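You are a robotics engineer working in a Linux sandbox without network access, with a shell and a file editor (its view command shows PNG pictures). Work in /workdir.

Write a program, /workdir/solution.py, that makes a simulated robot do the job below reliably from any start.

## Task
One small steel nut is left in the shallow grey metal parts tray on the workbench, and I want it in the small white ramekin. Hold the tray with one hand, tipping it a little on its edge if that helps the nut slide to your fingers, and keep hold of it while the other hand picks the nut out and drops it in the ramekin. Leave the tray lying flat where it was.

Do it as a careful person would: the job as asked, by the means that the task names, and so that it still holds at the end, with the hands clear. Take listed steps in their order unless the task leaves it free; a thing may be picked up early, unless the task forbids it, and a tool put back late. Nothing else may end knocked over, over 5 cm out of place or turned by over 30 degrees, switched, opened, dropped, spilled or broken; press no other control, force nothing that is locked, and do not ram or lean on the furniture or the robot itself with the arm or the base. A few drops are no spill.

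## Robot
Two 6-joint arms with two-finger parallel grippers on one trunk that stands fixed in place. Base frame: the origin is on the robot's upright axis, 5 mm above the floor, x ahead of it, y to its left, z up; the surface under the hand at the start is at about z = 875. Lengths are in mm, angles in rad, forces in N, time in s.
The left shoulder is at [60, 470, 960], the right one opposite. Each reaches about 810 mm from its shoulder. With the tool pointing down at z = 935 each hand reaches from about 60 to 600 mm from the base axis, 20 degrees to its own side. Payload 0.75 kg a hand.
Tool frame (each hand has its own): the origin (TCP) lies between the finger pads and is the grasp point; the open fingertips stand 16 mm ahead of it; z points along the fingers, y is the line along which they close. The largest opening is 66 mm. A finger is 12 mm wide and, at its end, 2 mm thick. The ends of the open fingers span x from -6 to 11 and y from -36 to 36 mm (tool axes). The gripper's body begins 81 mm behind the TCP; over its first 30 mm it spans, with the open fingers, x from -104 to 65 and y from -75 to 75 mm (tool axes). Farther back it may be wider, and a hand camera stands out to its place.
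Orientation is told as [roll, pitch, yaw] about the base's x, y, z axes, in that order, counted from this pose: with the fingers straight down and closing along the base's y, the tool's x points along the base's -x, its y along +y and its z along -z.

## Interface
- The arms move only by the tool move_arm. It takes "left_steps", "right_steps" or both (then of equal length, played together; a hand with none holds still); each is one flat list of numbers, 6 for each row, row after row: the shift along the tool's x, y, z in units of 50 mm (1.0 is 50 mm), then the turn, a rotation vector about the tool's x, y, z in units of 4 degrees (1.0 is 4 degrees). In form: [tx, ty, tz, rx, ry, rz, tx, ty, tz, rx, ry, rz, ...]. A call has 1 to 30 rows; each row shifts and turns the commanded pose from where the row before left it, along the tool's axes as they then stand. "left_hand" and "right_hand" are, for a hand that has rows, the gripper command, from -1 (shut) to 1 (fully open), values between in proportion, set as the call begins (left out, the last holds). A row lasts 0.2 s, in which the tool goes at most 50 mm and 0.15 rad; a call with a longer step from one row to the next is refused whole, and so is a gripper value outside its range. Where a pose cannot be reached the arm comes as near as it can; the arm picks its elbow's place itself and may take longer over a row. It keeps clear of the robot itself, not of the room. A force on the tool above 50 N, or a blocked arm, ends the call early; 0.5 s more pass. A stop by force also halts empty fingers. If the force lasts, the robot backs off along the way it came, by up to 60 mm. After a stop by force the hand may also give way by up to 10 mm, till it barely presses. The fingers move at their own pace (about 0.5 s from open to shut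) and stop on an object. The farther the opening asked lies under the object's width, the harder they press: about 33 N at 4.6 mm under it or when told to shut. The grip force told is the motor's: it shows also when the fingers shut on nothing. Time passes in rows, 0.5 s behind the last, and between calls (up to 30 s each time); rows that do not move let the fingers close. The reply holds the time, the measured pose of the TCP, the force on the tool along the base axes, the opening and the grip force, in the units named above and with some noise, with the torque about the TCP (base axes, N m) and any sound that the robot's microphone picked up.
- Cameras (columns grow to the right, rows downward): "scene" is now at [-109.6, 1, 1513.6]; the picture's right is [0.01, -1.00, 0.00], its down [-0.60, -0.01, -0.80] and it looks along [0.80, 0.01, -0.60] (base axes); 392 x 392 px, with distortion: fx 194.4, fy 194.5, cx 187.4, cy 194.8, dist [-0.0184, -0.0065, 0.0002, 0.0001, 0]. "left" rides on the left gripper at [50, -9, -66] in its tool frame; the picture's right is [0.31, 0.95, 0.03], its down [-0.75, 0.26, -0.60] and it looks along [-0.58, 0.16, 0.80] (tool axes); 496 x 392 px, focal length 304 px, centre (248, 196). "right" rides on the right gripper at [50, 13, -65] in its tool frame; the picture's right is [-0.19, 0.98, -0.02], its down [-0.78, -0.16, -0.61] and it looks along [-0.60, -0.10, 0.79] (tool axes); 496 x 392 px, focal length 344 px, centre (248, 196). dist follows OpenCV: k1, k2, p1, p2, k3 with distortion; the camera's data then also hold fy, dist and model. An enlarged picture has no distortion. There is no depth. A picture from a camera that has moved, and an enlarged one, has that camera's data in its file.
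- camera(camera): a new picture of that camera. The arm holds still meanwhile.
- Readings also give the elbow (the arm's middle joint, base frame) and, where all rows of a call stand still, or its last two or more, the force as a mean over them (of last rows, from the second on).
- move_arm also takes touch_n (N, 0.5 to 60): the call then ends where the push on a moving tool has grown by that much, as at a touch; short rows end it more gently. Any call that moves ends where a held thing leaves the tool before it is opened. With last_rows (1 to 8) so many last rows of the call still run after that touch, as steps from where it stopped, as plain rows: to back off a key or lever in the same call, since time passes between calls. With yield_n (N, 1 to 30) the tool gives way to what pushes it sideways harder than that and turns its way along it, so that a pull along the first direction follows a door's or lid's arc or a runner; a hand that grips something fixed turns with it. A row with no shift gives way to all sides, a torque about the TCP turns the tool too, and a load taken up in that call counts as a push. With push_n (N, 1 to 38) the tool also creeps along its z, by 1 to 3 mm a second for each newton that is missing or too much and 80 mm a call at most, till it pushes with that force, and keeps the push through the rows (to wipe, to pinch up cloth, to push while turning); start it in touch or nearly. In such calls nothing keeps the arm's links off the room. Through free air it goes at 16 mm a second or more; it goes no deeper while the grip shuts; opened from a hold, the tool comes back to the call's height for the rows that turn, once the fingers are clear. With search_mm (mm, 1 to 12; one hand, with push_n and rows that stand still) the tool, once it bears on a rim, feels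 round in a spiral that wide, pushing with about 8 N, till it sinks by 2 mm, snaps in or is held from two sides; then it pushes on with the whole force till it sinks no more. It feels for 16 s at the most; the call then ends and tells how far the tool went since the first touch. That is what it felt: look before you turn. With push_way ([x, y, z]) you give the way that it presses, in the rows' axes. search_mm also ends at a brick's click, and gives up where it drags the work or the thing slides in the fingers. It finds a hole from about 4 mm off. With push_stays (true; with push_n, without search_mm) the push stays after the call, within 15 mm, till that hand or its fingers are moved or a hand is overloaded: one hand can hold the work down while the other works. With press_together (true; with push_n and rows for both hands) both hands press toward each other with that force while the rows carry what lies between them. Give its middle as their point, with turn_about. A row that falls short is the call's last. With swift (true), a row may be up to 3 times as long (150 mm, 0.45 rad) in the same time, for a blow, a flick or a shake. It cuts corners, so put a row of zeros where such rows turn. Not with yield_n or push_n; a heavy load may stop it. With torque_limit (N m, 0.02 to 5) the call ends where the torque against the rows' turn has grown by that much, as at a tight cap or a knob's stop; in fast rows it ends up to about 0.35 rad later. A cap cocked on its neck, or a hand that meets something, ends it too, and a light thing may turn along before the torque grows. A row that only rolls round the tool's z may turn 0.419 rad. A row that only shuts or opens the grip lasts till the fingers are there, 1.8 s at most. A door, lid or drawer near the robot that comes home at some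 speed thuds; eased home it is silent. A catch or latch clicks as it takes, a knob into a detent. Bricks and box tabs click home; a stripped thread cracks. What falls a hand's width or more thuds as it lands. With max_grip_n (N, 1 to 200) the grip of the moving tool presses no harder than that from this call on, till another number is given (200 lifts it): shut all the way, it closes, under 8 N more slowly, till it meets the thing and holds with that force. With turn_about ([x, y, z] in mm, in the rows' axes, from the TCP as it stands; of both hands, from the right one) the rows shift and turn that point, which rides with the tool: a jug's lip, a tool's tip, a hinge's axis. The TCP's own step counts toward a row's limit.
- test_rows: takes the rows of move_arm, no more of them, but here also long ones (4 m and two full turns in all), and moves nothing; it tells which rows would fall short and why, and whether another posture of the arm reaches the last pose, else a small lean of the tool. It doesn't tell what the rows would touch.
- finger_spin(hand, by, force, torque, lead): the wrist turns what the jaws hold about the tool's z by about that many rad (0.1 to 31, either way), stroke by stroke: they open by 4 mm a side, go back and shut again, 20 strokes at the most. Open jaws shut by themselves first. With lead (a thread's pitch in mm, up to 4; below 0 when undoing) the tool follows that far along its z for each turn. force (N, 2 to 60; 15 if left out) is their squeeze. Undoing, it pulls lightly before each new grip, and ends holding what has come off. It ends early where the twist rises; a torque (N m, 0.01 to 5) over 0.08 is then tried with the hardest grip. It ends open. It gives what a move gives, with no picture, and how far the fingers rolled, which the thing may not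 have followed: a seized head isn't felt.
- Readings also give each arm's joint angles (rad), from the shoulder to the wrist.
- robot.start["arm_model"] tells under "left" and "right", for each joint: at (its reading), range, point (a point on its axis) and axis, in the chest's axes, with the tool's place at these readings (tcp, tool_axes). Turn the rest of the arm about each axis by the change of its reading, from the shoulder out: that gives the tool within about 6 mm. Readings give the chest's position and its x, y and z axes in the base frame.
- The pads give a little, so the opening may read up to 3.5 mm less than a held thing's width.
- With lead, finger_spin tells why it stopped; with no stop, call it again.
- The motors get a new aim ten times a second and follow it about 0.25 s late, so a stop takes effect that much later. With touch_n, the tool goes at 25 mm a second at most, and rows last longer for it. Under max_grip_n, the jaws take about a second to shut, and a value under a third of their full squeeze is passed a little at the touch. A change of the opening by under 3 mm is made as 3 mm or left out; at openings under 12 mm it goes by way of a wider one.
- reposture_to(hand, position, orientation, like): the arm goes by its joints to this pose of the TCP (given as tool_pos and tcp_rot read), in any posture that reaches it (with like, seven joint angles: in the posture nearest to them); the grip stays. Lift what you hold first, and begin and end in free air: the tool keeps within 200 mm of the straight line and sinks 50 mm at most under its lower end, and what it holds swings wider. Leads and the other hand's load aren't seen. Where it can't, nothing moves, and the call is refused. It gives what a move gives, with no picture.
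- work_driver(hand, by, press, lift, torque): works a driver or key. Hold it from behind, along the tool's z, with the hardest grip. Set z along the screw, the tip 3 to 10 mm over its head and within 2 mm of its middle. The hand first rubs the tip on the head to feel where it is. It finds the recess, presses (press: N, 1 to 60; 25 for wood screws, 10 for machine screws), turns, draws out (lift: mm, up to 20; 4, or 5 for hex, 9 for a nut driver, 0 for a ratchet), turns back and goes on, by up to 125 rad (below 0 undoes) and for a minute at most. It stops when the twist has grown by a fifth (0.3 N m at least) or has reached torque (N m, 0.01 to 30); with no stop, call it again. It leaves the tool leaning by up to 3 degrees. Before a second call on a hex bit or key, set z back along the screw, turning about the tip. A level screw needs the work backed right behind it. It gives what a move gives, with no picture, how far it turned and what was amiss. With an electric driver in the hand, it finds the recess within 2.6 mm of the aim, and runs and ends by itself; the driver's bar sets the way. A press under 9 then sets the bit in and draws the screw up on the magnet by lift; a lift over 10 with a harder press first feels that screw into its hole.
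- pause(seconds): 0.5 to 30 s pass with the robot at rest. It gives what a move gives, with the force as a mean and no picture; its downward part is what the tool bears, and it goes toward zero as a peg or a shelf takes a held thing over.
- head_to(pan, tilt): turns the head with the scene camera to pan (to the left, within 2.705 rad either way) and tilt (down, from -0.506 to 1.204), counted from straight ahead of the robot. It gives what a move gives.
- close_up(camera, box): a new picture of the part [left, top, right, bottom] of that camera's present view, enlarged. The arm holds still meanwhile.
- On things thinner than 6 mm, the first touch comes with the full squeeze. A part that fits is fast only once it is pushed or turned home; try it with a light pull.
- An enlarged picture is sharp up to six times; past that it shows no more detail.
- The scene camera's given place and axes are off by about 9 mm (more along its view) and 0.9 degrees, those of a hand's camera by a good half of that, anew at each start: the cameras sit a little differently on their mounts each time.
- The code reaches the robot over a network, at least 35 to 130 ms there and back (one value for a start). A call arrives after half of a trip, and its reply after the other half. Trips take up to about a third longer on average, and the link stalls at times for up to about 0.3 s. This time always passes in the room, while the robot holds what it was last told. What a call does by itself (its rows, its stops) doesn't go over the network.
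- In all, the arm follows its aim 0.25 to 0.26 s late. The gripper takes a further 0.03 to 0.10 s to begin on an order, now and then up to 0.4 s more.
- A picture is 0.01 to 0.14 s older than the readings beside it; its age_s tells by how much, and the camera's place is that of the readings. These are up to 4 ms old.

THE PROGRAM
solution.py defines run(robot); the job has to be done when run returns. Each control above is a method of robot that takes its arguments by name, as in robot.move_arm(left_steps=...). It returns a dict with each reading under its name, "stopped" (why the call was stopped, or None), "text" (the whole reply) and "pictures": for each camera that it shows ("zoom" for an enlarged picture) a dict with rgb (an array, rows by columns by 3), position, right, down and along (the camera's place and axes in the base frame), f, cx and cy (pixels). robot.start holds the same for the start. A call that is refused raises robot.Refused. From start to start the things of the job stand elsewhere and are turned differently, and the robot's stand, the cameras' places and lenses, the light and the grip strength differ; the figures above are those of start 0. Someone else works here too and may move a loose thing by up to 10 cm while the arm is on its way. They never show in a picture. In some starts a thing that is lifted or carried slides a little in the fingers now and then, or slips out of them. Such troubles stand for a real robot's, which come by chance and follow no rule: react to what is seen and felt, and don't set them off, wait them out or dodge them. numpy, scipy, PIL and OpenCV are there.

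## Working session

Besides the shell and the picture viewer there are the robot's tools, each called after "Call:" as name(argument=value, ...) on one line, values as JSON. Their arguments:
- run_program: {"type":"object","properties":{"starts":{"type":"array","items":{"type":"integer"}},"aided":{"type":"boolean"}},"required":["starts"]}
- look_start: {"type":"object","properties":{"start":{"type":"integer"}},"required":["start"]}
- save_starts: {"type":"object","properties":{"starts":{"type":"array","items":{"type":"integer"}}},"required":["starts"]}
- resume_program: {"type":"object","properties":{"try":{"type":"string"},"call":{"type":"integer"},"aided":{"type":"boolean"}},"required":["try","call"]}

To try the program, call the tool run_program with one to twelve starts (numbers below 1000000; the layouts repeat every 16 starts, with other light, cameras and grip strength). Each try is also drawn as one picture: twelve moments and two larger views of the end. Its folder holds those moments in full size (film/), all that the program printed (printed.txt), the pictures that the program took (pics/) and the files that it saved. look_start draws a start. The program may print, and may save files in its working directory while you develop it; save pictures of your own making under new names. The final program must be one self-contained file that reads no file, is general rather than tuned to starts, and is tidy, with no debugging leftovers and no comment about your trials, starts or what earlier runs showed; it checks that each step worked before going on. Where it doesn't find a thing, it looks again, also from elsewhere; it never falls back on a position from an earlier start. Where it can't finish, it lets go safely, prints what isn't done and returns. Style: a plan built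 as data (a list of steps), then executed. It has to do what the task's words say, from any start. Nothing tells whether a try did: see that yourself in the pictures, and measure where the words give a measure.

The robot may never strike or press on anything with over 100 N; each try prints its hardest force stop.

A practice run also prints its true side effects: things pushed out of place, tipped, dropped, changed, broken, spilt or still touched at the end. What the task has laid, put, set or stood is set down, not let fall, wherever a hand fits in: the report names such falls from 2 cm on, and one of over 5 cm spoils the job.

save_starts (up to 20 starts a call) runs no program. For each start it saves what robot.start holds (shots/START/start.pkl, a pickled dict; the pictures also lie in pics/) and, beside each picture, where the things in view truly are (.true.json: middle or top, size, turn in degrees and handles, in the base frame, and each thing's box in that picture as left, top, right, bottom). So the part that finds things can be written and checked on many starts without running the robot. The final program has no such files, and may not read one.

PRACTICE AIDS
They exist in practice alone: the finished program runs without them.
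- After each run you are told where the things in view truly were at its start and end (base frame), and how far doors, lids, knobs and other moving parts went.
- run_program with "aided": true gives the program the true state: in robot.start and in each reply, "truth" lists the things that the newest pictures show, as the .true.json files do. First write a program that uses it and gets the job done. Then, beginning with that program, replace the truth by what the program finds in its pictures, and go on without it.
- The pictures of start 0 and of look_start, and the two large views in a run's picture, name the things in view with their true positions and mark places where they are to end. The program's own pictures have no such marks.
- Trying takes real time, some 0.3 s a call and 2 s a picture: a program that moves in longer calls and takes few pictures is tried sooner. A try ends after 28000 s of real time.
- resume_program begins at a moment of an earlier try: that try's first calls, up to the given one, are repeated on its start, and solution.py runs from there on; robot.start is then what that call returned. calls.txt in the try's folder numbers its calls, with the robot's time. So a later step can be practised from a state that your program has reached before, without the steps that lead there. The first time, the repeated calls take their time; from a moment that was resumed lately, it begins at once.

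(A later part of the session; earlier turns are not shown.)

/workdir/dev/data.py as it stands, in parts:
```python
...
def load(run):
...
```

Call:
run_program(starts=[8000,8001,8002,8004,8005,8006,8008,8009,8010,8011,8014,8015])

```text
start 8000: the program ran to its end; ended at 91 s after 68 calls; force stops 0; side effects: none; picture: runs/027_start8000/film.png
truly, at the start (base frame, mm): bolt tray middle [574.0, -62.0, 890.0], turned -97.0 degrees; steel nut middle [578.0, -32.0, 882.0], turned -97.0 degrees; ramekin middle [421.0, 35.0, 896.0], turned 176.0 degrees; tin of beeswax middle [396.0, -154.0, 885.0], turned -92.0 degrees; boot brush middle [393.0, -283.0, 895.0], turned -87.0 degrees; empty ginger beer can middle [419.0, 344.0, 932.0], turned -141.0 degrees; rubber boot middle [361.0, -525.0, 1061.0], turned -112.0 degrees; empty lemonade can middle [414.0, 441.0, 932.0], turned -72.0 degrees
truly, at the end (base frame, mm): bolt tray middle [574.0, -62.0, 890.0], turned -97.0 degrees; steel nut middle [423.0, 32.0, 883.0], turned -115.0 degrees; ramekin middle [421.0, 35.0, 896.0], turned 176.0 degrees
truly, parts that move: can crusher ram slides from 0 (shut) to 122 (open) mm: -0 at the start, -0 to -0 on the way, -0 at the end; can crusher lever turns from 0 (shut) to 115 (open) degrees: -0 at the start, -0 to -0 on the way, -0 at the end
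Done: the nut is in the ramekin and the tray lies where it was.

start 8001: the program ran to its end; ended at 86 s after 64 calls; force stops 0; side effects: none; picture: runs/027_start8001/film.png
truly, at the start (base frame, mm): bolt tray middle [530.0, 27.0, 896.0], turned -89.0 degrees; ramekin middle [424.0, 186.0, 902.0], turned -169.0 degrees; tin of beeswax middle [342.0, -88.0, 891.0], turned -91.0 degrees; empty ginger beer can middle [399.0, 359.0, 938.0], turned -66.0 degrees; boot brush middle [378.0, -239.0, 901.0], turned -49.0 degrees; empty lemonade can middle [302.0, 481.0, 938.0], turned -73.0 degrees; rubber boot middle [468.0, -454.0, 1067.0], turned -77.0 degrees; can crusher ram middle [525.0, 529.0, 1058.0], slid to -0.0 (shut 0.0, open 122.0); can crusher lever middle [571.0, 495.0, 1244.0], turned to -0.0 degrees (shut 0.0, open 115.0); empty tonic can middle [356.0, 572.0, 938.0], turned -94.0 degrees
truly, at the end (base frame, mm): bolt tray middle [533.0, 27.0, 896.0], turned -90.0 degrees; steel nut middle [431.0, 177.0, 889.0], turned -90.0 degrees; ramekin middle [424.0, 186.0, 902.0], turned -169.0 degrees; can crusher lever middle [571.0, 495.0, 1244.0], turned to -0.0 degrees (shut 0.0, open 115.0)
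truly, parts that move: can crusher ram slides from 0 (shut) to 122 (open) mm: -0 at the start, -0 to -0 on the way, -0 at the end; can crusher lever turns from 0 (shut) to 115 (open) degrees: -0 at the start, -0 to -0 on the way, -0 at the end
Done: the nut is in the ramekin and the tray lies where it was.

start 8002: the program ran to its end; ended at 297 s after 212 calls; force stops 0; side effects: none; picture: runs/027_start8002/film.png
truly, at the start (base frame, mm): bolt tray middle [534.0, 28.0, 893.0], turned -92.0 degrees; steel nut middle [535.0, 58.0, 885.0], turned -92.0 degrees; ramekin middle [358.0, 154.0, 899.0], turned -42.0 degrees; tin of beeswax middle [342.0, -100.0, 888.0], turned -85.0 degrees; empty ginger beer can middle [307.0, 369.0, 935.0], turned -40.0 degrees; boot brush middle [352.0, -249.0, 898.0], turned -41.0 degrees; rubber boot middle [406.0, -406.0, 1064.0], turned -127.0 degrees; empty lemonade can middle [386.0, 537.0, 935.0], turned -116.0 degrees; can crusher ram middle [554.0, 529.0, 1055.0], slid to -0.0 (shut 0.0, open 122.0); can crusher lever middle [599.0, 493.0, 1240.0], turned to -0.0 degrees (shut 0.0, open 115.0)
truly, at the end (base frame, mm): bolt tray middle [533.0, 26.0, 893.0], turned -92.0 degrees; steel nut middle [357.0, 149.0, 886.0], turned -79.0 degrees; ramekin middle [358.0, 154.0, 899.0], turned -42.0 degrees
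truly, parts that move: can crusher ram slides from 0 (shut) to 122 (open) mm: -0 at the start, -0 to -0 on the way, -0 at the end; can crusher lever turns from 0 (shut) to 115 (open) degrees: -0 at the start, -0 to -0 on the way, -0 at the end
Setback: could not pick the nut up: the nut is not where it was seen.
Setback: the hands have no safe way to the things.
Setback: could not let the nut slide to the fingers: it does not slide.
Setback: could not drop the nut in the ramekin: stopped in row 10 (left hand): the held thing left the tool; the commanded pose is now the measured one.
Done: the nut is in the ramekin and the tray lies where it was.

start 8004: the program ran to its end; ended at 114 s after 87 calls; force stops 0; side effects: none; picture: runs/027_start8004/film.png
truly, at the start (base frame, mm): bolt tray middle [613.0, -165.0, 890.0], turned -96.0 degrees; steel nut middle [616.0, -135.0, 882.0], turned -96.0 degrees; ramekin middle [517.0, 50.0, 896.0], turned 38.0 degrees; tin of beeswax middle [445.0, -300.0, 885.0], turned -41.0 degrees; empty ginger beer can middle [521.0, 198.0, 932.0], turned -92.0 degrees; boot brush middle [426.0, -405.0, 895.0], turned -100.0 degrees; empty lemonade can middle [491.0, 323.0, 932.0], turned -63.0 degrees; rubber boot middle [411.0, -609.0, 1061.0], turned -115.0 degrees
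truly, at the end (base frame, mm): bolt tray middle [614.0, -167.0, 890.0], turned -97.0 degrees; steel nut middle [522.0, 45.0, 883.0], turned -100.0 degrees; ramekin middle [517.0, 50.0, 896.0], turned 38.0 degrees
truly, parts that move: can crusher ram slides from 0 (shut) to 122 (open) mm: -0 at the start, -0 to -0 on the way, -0 at the end; can crusher lever turns from 0 (shut) to 115 (open) degrees: -0 at the start, -0 to -0 on the way, -0 at the end
Setback: could not find the things as planned: the nut has moved.
Done: the nut is in the ramekin and the tray lies where it was.

start 8005: the program ran to its end; ended at 86 s after 65 calls; force stops 0; side effects: none; picture: runs/027_start8005/film.png
truly, at the start (base frame, mm): bolt tray middle [489.0, 9.0, 891.0], turned -90.0 degrees; steel nut middle [489.0, 39.0, 883.0], turned -90.0 degrees; ramekin middle [418.0, 208.0, 897.0], turned -168.0 degrees; empty ginger beer can middle [340.0, 343.0, 934.0], turned -124.0 degrees; tin of beeswax middle [330.0, -112.0, 886.0], turned -52.0 degrees; empty lemonade can middle [261.0, 451.0, 934.0], turned -132.0 degrees; boot brush middle [342.0, -242.0, 896.0], turned -59.0 degrees; can crusher ram middle [496.0, 510.0, 1054.0], slid to -0.0 (shut 0.0, open 122.0); can crusher lever middle [542.0, 475.0, 1239.0], turned to -0.0 degrees (shut 0.0, open 115.0); empty tonic can middle [356.0, 558.0, 934.0], turned -65.0 degrees; rubber boot middle [366.0, -479.0, 1062.0], turned -63.0 degrees
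truly, at the end (base frame, mm): bolt tray middle [492.0, 9.0, 891.0], turned -91.0 degrees; steel nut middle [422.0, 201.0, 884.0], turned -61.0 degrees; ramekin middle [418.0, 208.0, 897.0], turned -168.0 degrees; can crusher lever middle [542.0, 475.0, 1239.0], turned to -0.0 degrees (shut 0.0, open 115.0); rubber boot middle [366.0, -479.0, 1062.0], turned -63.0 degrees
truly, parts that move: can crusher ram slides from 0 (shut) to 122 (open) mm: -0 at the start, -0 to -0 on the way, -0 at the end; can crusher lever turns from 0 (shut) to 115 (open) degrees: -0 at the start, -0 to -0 on the way, -0 at the end
Done: the nut is in the ramekin and the tray lies where it was.

start 8006: the program ran to its end; ended at 203 s after 140 calls; force stops 0; side effects: none; picture: runs/027_start8006/film.png
truly, at the start (base frame, mm): bolt tray middle [528.0, 40.0, 899.0], turned -92.0 degrees; steel nut middle [529.0, 70.0, 891.0], turned -92.0 degrees; ramekin middle [311.0, 141.0, 905.0], turned -162.0 degrees; tin of beeswax middle [388.0, -83.0, 894.0], turned -97.0 degrees; empty ginger beer can middle [304.0, 396.0, 941.0], turned -103.0 degrees; boot brush middle [351.0, -221.0, 904.0], turned -81.0 degrees; empty lemonade can middle [307.0, 499.0, 941.0], turned -113.0 degrees; rubber boot middle [444.0, -404.0, 1070.0], turned -110.0 degrees; can crusher ram middle [548.0, 541.0, 1062.0], slid to -0.0 (shut 0.0, open 122.0)
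truly, at the end (base frame, mm): bolt tray middle [529.0, 39.0, 899.0], turned -93.0 degrees; steel nut middle [310.0, 135.0, 892.0], turned -96.0 degrees; ramekin middle [311.0, 141.0, 905.0], turned -162.0 degrees; rubber boot middle [444.0, -404.0, 1070.0], turned -110.0 degrees
truly, parts that move: can crusher ram slides from 0 (shut) to 122 (open) mm: -0 at the start, -0 to -0 on the way, -0 at the end
Setback: could not pick the nut up: the nut is not where it was seen.
Done: the nut is in the ramekin and the tray lies where it was.

start 8008: the program ran to its end; ended at 112 s after 83 calls; force stops 0; side effects: none; picture: runs/027_start8008/film.png
truly, at the start (base frame, mm): bolt tray middle [518.0, -26.0, 896.0], turned -91.0 degrees; steel nut middle [519.0, 4.0, 888.0], turned -91.0 degrees; ramekin middle [314.0, 53.0, 902.0], turned -9.0 degrees; tin of beeswax middle [336.0, -149.0, 891.0], turned -127.0 degrees; empty ginger beer can middle [294.0, 319.0, 938.0], turned -90.0 degrees; boot brush middle [322.0, -278.0, 901.0], turned -104.0 degrees; rubber boot middle [374.0, -503.0, 1067.0], turned -92.0 degrees; empty lemonade can middle [359.0, 456.0, 938.0], turned -94.0 degrees
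truly, at the end (base frame, mm): bolt tray middle [516.0, -31.0, 896.0], turned -91.0 degrees; steel nut middle [322.0, 39.0, 889.0], turned -121.0 degrees; ramekin middle [314.0, 53.0, 902.0], turned -9.0 degrees; can crusher lever middle [579.0, 439.0, 1244.0], turned to -0.0 degrees (shut 0.0, open 115.0); empty ginger beer can middle [294.0, 319.0, 938.0], turned -90.0 degrees; rubber boot middle [374.0, -503.0, 1067.0], turned -92.0 degrees
truly, parts that move: can crusher lever turns from 0 (shut) to 115 (open) degrees: -0 at the start, -0 to -0 on the way, -0 at the end; can crusher ram slides from 0 (shut) to 122 (open) mm: -0 at the start, -0 to -0 on the way, -0 at the end
Setback: could not pick the nut up: it is out of reach.
Done: the nut is in the ramekin and the tray lies where it was.

start 8009: the program ran to its end; ended at 111 s after 82 calls; force stops 0; side effects: none; picture: runs/027_start8009/film.png
truly, at the start (base frame, mm): bolt tray middle [563.0, -101.0, 896.0], turned -96.0 degrees; ramekin middle [406.0, 87.0, 902.0], turned 145.0 degrees; tin of beeswax middle [387.0, -214.0, 891.0], turned -101.0 degrees; boot brush middle [361.0, -343.0, 901.0], turned -93.0 degrees; empty ginger beer can middle [462.0, 300.0, 939.0], turned -155.0 degrees; empty lemonade can middle [396.0, 375.0, 939.0], turned -110.0 degrees; rubber boot middle [422.0, -593.0, 1067.0], turned -151.0 degrees
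truly, at the end (base frame, mm): bolt tray middle [562.0, -100.0, 896.0], turned -95.0 degrees; steel nut middle [410.0, 85.0, 890.0], turned -111.0 degrees; ramekin middle [406.0, 87.0, 902.0], turned 145.0 degrees
truly, parts that move: can crusher ram slides from 0 (shut) to 122 (open) mm: -0 at the start, -0 to -0 on the way, -0 at the end; can crusher lever turns from 0 (shut) to 115 (open) degrees: -0 at the start, -0 to -0 on the way, -0 at the end
Setback: could not find the things as planned: the nut has moved.
Done: the nut is in the ramekin and the tray lies where it was.

start 8010: the program ran to its end; ended at 166 s after 127 calls; force stops 0; side effects: none; picture: runs/027_start8010/film.png
truly, at the start (base frame, mm): bolt tray middle [562.0, -51.0, 890.0], turned -85.0 degrees; steel nut middle [559.0, -21.0, 882.0], turned -85.0 degrees; ramekin middle [350.0, 150.0, 896.0], turned -7.0 degrees; empty ginger beer can middle [401.0, 244.0, 932.0], turned -43.0 degrees; empty lemonade can middle [353.0, 337.0, 932.0], turned -49.0 degrees; tin of beeswax middle [443.0, -215.0, 885.0], turned -107.0 degrees; boot brush middle [425.0, -326.0, 895.0], turned -94.0 degrees; can crusher ram middle [519.0, 449.0, 1052.0], slid to -0.0 (shut 0.0, open 122.0)
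truly, at the end (base frame, mm): bolt tray middle [559.0, -54.0, 890.0], turned -84.0 degrees; steel nut middle [356.0, 151.0, 883.0], turned -75.0 degrees; ramekin middle [350.0, 153.0, 896.0], turned -8.0 degrees; can crusher lever middle [568.0, 418.0, 1238.0], turned to -0.0 degrees (shut 0.0, open 115.0)
truly, parts that move: can crusher ram slides from 0 (shut) to 122 (open) mm: -0 at the start, -0 to -0 on the way, -0 at the end; can crusher lever turns from 0 (shut) to 115 (open) degrees: -0 at the start, -0 to -0 on the way, -0 at the end
Setback: could not pick the nut up: stopped in row 3 (left hand): the held thing left the tool; the commanded pose is now the measured one.
Done: the nut is in the ramekin and the tray lies where it was.

start 8011: the program ran to its end; ended at 136 s after 105 calls; force stops 0; side effects: none; picture: runs/027_start8011/film.png
truly, at the start (base frame, mm): bolt tray middle [581.0, -69.0, 894.0], turned -88.0 degrees; steel nut middle [580.0, -39.0, 887.0], turned -88.0 degrees; ramekin middle [352.0, 53.0, 900.0], turned -22.0 degrees; empty ginger beer can middle [450.0, 276.0, 937.0], turned -126.0 degrees; rubber boot middle [536.0, -539.0, 1065.0], turned -123.0 degrees; empty lemonade can middle [368.0, 417.0, 937.0], turned -38.0 degrees; medium jar of damson jam middle [702.0, -834.0, 1187.0], turned -72.0 degrees; empty tonic can middle [330.0, 508.0, 937.0], turned -126.0 degrees; tin of beeswax middle [434.0, -193.0, 889.0], turned -63.0 degrees; can crusher ram middle [568.0, 432.0, 1057.0], slid to -0.0 (shut 0.0, open 122.0); medium jar of damson jam middle [704.0, -920.0, 1187.0], turned -73.0 degrees
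truly, at the end (base frame, mm): bolt tray middle [580.0, -70.0, 894.0], turned -87.0 degrees; steel nut middle [357.0, 49.0, 888.0], turned -119.0 degrees; ramekin middle [352.0, 53.0, 900.0], turned -22.0 degrees; can crusher lever middle [615.0, 399.0, 1242.0], turned to -0.0 degrees (shut 0.0, open 115.0)
truly, parts that move: can crusher ram slides from 0 (shut) to 122 (open) mm: -0 at the start, -0 to -0 on the way, -0 at the end; can crusher lever turns from 0 (shut) to 115 (open) degrees: -0 at the start, -0 to -0 on the way, -0 at the end
Setback: could not pick the nut up: it is out of reach.
Done: the nut is in the ramekin and the tray lies where it was.

start 8014: the program ran to its end; ended at 95 s after 68 calls; force stops 0; side effects: none; picture: runs/027_start8014/film.png
truly, at the start (base frame, mm): bolt tray middle [517.0, 4.0, 898.0], turned -92.0 degrees; steel nut middle [518.0, 34.0, 891.0], turned -92.0 degrees; ramekin middle [343.0, 109.0, 904.0], turned 104.0 degrees; tin of beeswax middle [375.0, -94.0, 893.0], turned -147.0 degrees; empty ginger beer can middle [359.0, 327.0, 941.0], turned -49.0 degrees; boot brush middle [355.0, -215.0, 903.0], turned -118.0 degrees; empty lemonade can middle [353.0, 460.0, 941.0], turned -123.0 degrees; rubber boot middle [458.0, -475.0, 1069.0], turned -60.0 degrees; can crusher ram middle [537.0, 505.0, 1061.0], slid to -0.0 (shut 0.0, open 122.0); can crusher lever middle [581.0, 469.0, 1246.0], turned to -0.0 degrees (shut 0.0, open 115.0)
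truly, at the end (base frame, mm): bolt tray middle [515.0, 3.0, 898.0], turned -92.0 degrees; steel nut middle [348.0, 102.0, 892.0], turned -116.0 degrees; ramekin middle [343.0, 109.0, 904.0], turned 104.0 degrees; can crusher lever middle [581.0, 469.0, 1246.0], turned to -0.0 degrees (shut 0.0, open 115.0); empty ginger beer can middle [359.0, 327.0, 941.0], turned -49.0 degrees
truly, parts that move: can crusher ram slides from 0 (shut) to 122 (open) mm: -0 at the start, -0 to -0 on the way, -0 at the end; can crusher lever turns from 0 (shut) to 115 (open) degrees: -0 at the start, -0 to -0 on the way, -0 at the end
Done: the nut is in the ramekin and the tray lies where it was.

start 8015: the program ran to its end; ended at 106 s after 78 calls; force stops 0; side effects: none; picture: runs/027_start8015/film.png
truly, at the start (base frame, mm): bolt tray middle [593.0, -123.0, 891.0], turned -84.0 degrees; steel nut middle [589.0, -93.0, 883.0], turned -84.0 degrees; ramekin middle [405.0, 35.0, 897.0], turned 136.0 degrees; empty ginger beer can middle [436.0, 193.0, 933.0], turned -52.0 degrees; tin of beeswax middle [422.0, -270.0, 886.0], turned -112.0 degrees; empty lemonade can middle [348.0, 287.0, 933.0], turned -91.0 degrees; boot brush middle [492.0, -388.0, 896.0], turned -87.0 degrees; can crusher ram middle [541.0, 376.0, 1053.0], slid to -0.0 (shut 0.0, open 122.0); empty tonic can middle [356.0, 459.0, 933.0], turned -105.0 degrees; can crusher lever middle [590.0, 346.0, 1238.0], turned to -0.0 degrees (shut 0.0, open 115.0)
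truly, at the end (base frame, mm): bolt tray middle [591.0, -127.0, 891.0], turned -84.0 degrees; steel nut middle [407.0, 30.0, 884.0], turned -119.0 degrees; ramekin middle [405.0, 35.0, 897.0], turned 136.0 degrees; can crusher lever middle [590.0, 346.0, 1238.0], turned to -0.0 degrees (shut 0.0, open 115.0)
truly, parts that move: can crusher ram slides from 0 (shut) to 122 (open) mm: -0 at the start, -0 to -0 on the way, -0 at the end; can crusher lever turns from 0 (shut) to 115 (open) degrees: -0 at the start, -0 to -0 on the way, -0 at the end
Done: the nut is in the ramekin and the tray lies where it was.
```

View /workdir/runs/027_start8002/film.png

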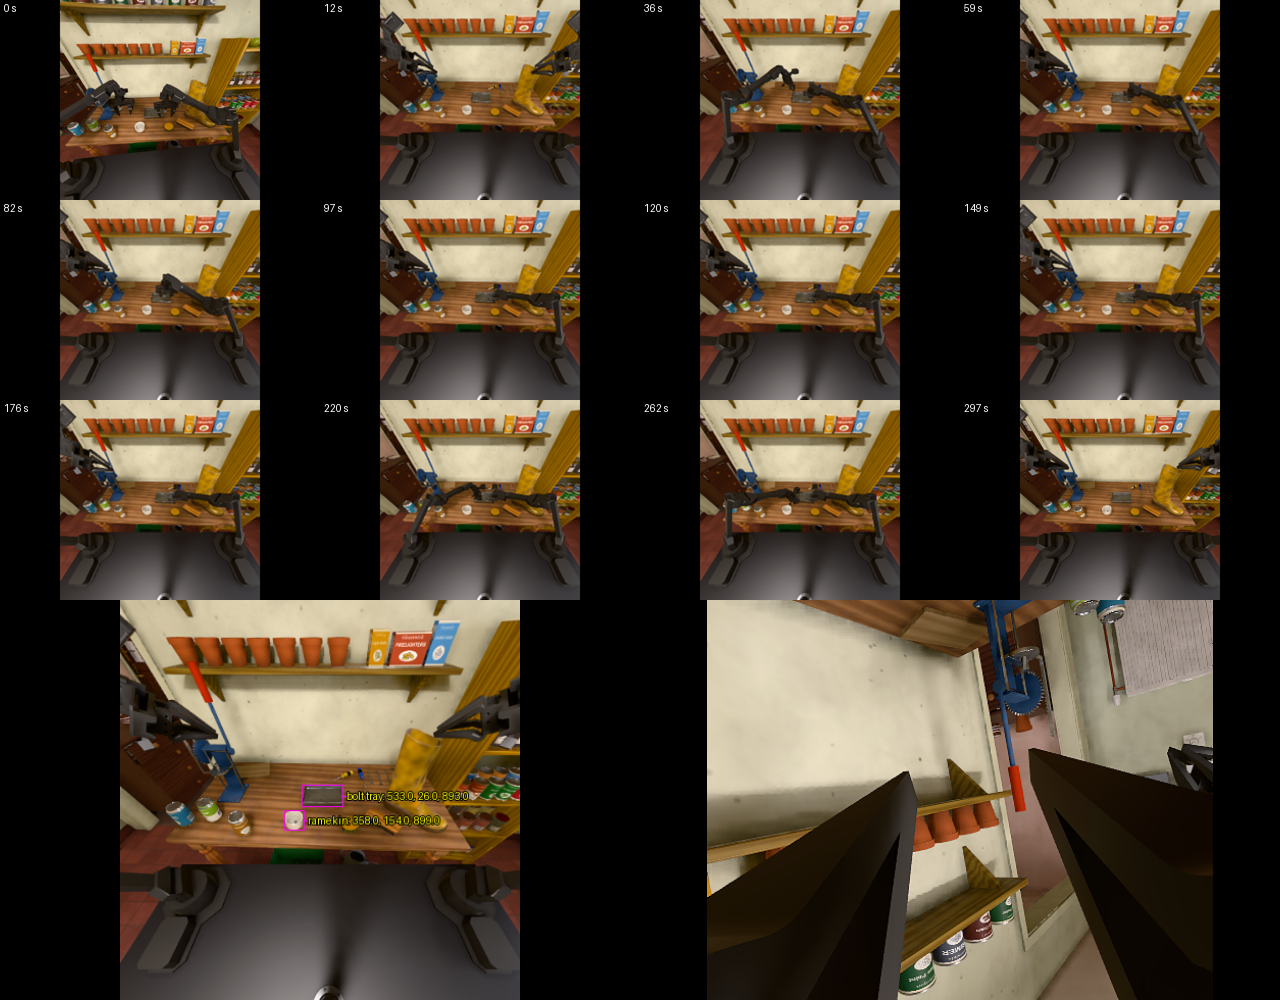

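View /workdir/runs/027_start8010/film.png

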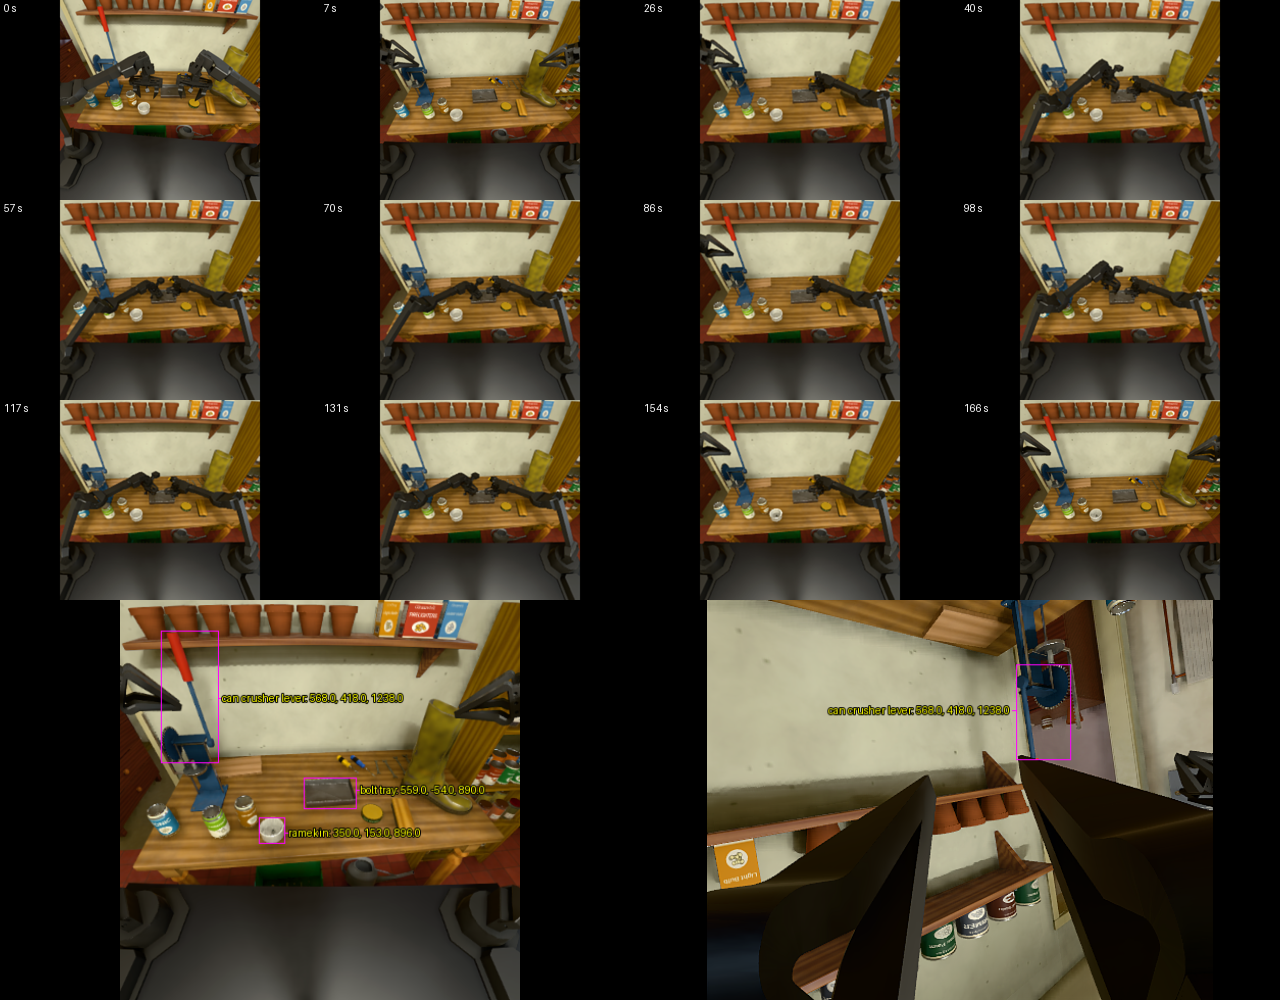

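Call:
save_starts(starts=[8014])

```text
shots/8014: start.pkl, pics/000_scene.true.json, pics/000_right.true.json, pics/000_left.true.json
```

```bash
cd /workdir; md5sum solution.py; wc -l solution.py; python3 - <<'E'
import json,glob
for s in ['8014','14']:
    for f in sorted(glob.glob(f'/workdir/shots/{s}/pics/*scene*.true.json')):
        d=json.load(open(f))
        items=d if isinstance(d,list) else d.get('things',d)
        for t in (items if isinstance(items,list) else items.items()):
            if 'boot' in json.dumps(t).lower(): print(s,t)
E
ls /workdir; grep -nE "open\(|imwrite|\.save\(|truth|pickle" solution.py
```

```text
4a1c374cff1e5d2ae70cd0ce6c47092c  solution.py
1278 solution.py
8014 {'name': 'boot brush', 'centre': [355.0, -215.0, 903.0], 'size': [60.0, 160.0, 40.0], 'yaw': -118.0, 'tilt': 0, 'foot_top_z': [883.0, 923.0], 'box': [252, 194, 282, 234]}
8014 {'name': 'rubber boot', 'centre': [458.0, -475.0, 1069.0], 'size': [297.0, 115.0, 372.0], 'yaw': -60.0, 'tilt': 0, 'foot_top_z': [883.0, 1255.0], 'box': [298, 107, 389, 215]}
14 {'name': 'boot brush', 'centre': [355.0, -214.0, 903.0], 'size': [60.0, 160.0, 40.0], 'yaw': -118.0, 'tilt': 0, 'foot_top_z': [883.0, 923.0], 'box': [229, 210, 256, 250]}
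14 {'name': 'rubber boot', 'centre': [456.0, -477.0, 1069.0], 'size': [297.0, 115.0, 372.0], 'yaw': -57.0, 'tilt': 0, 'foot_top_z': [883.0, 1255.0], 'box': [273, 122, 346, 228]}
dev
lst.py
m.png
m2.png
m_left.png
m_right.png
m_scene.png
pics
runs
shots
solution.py
start0
```

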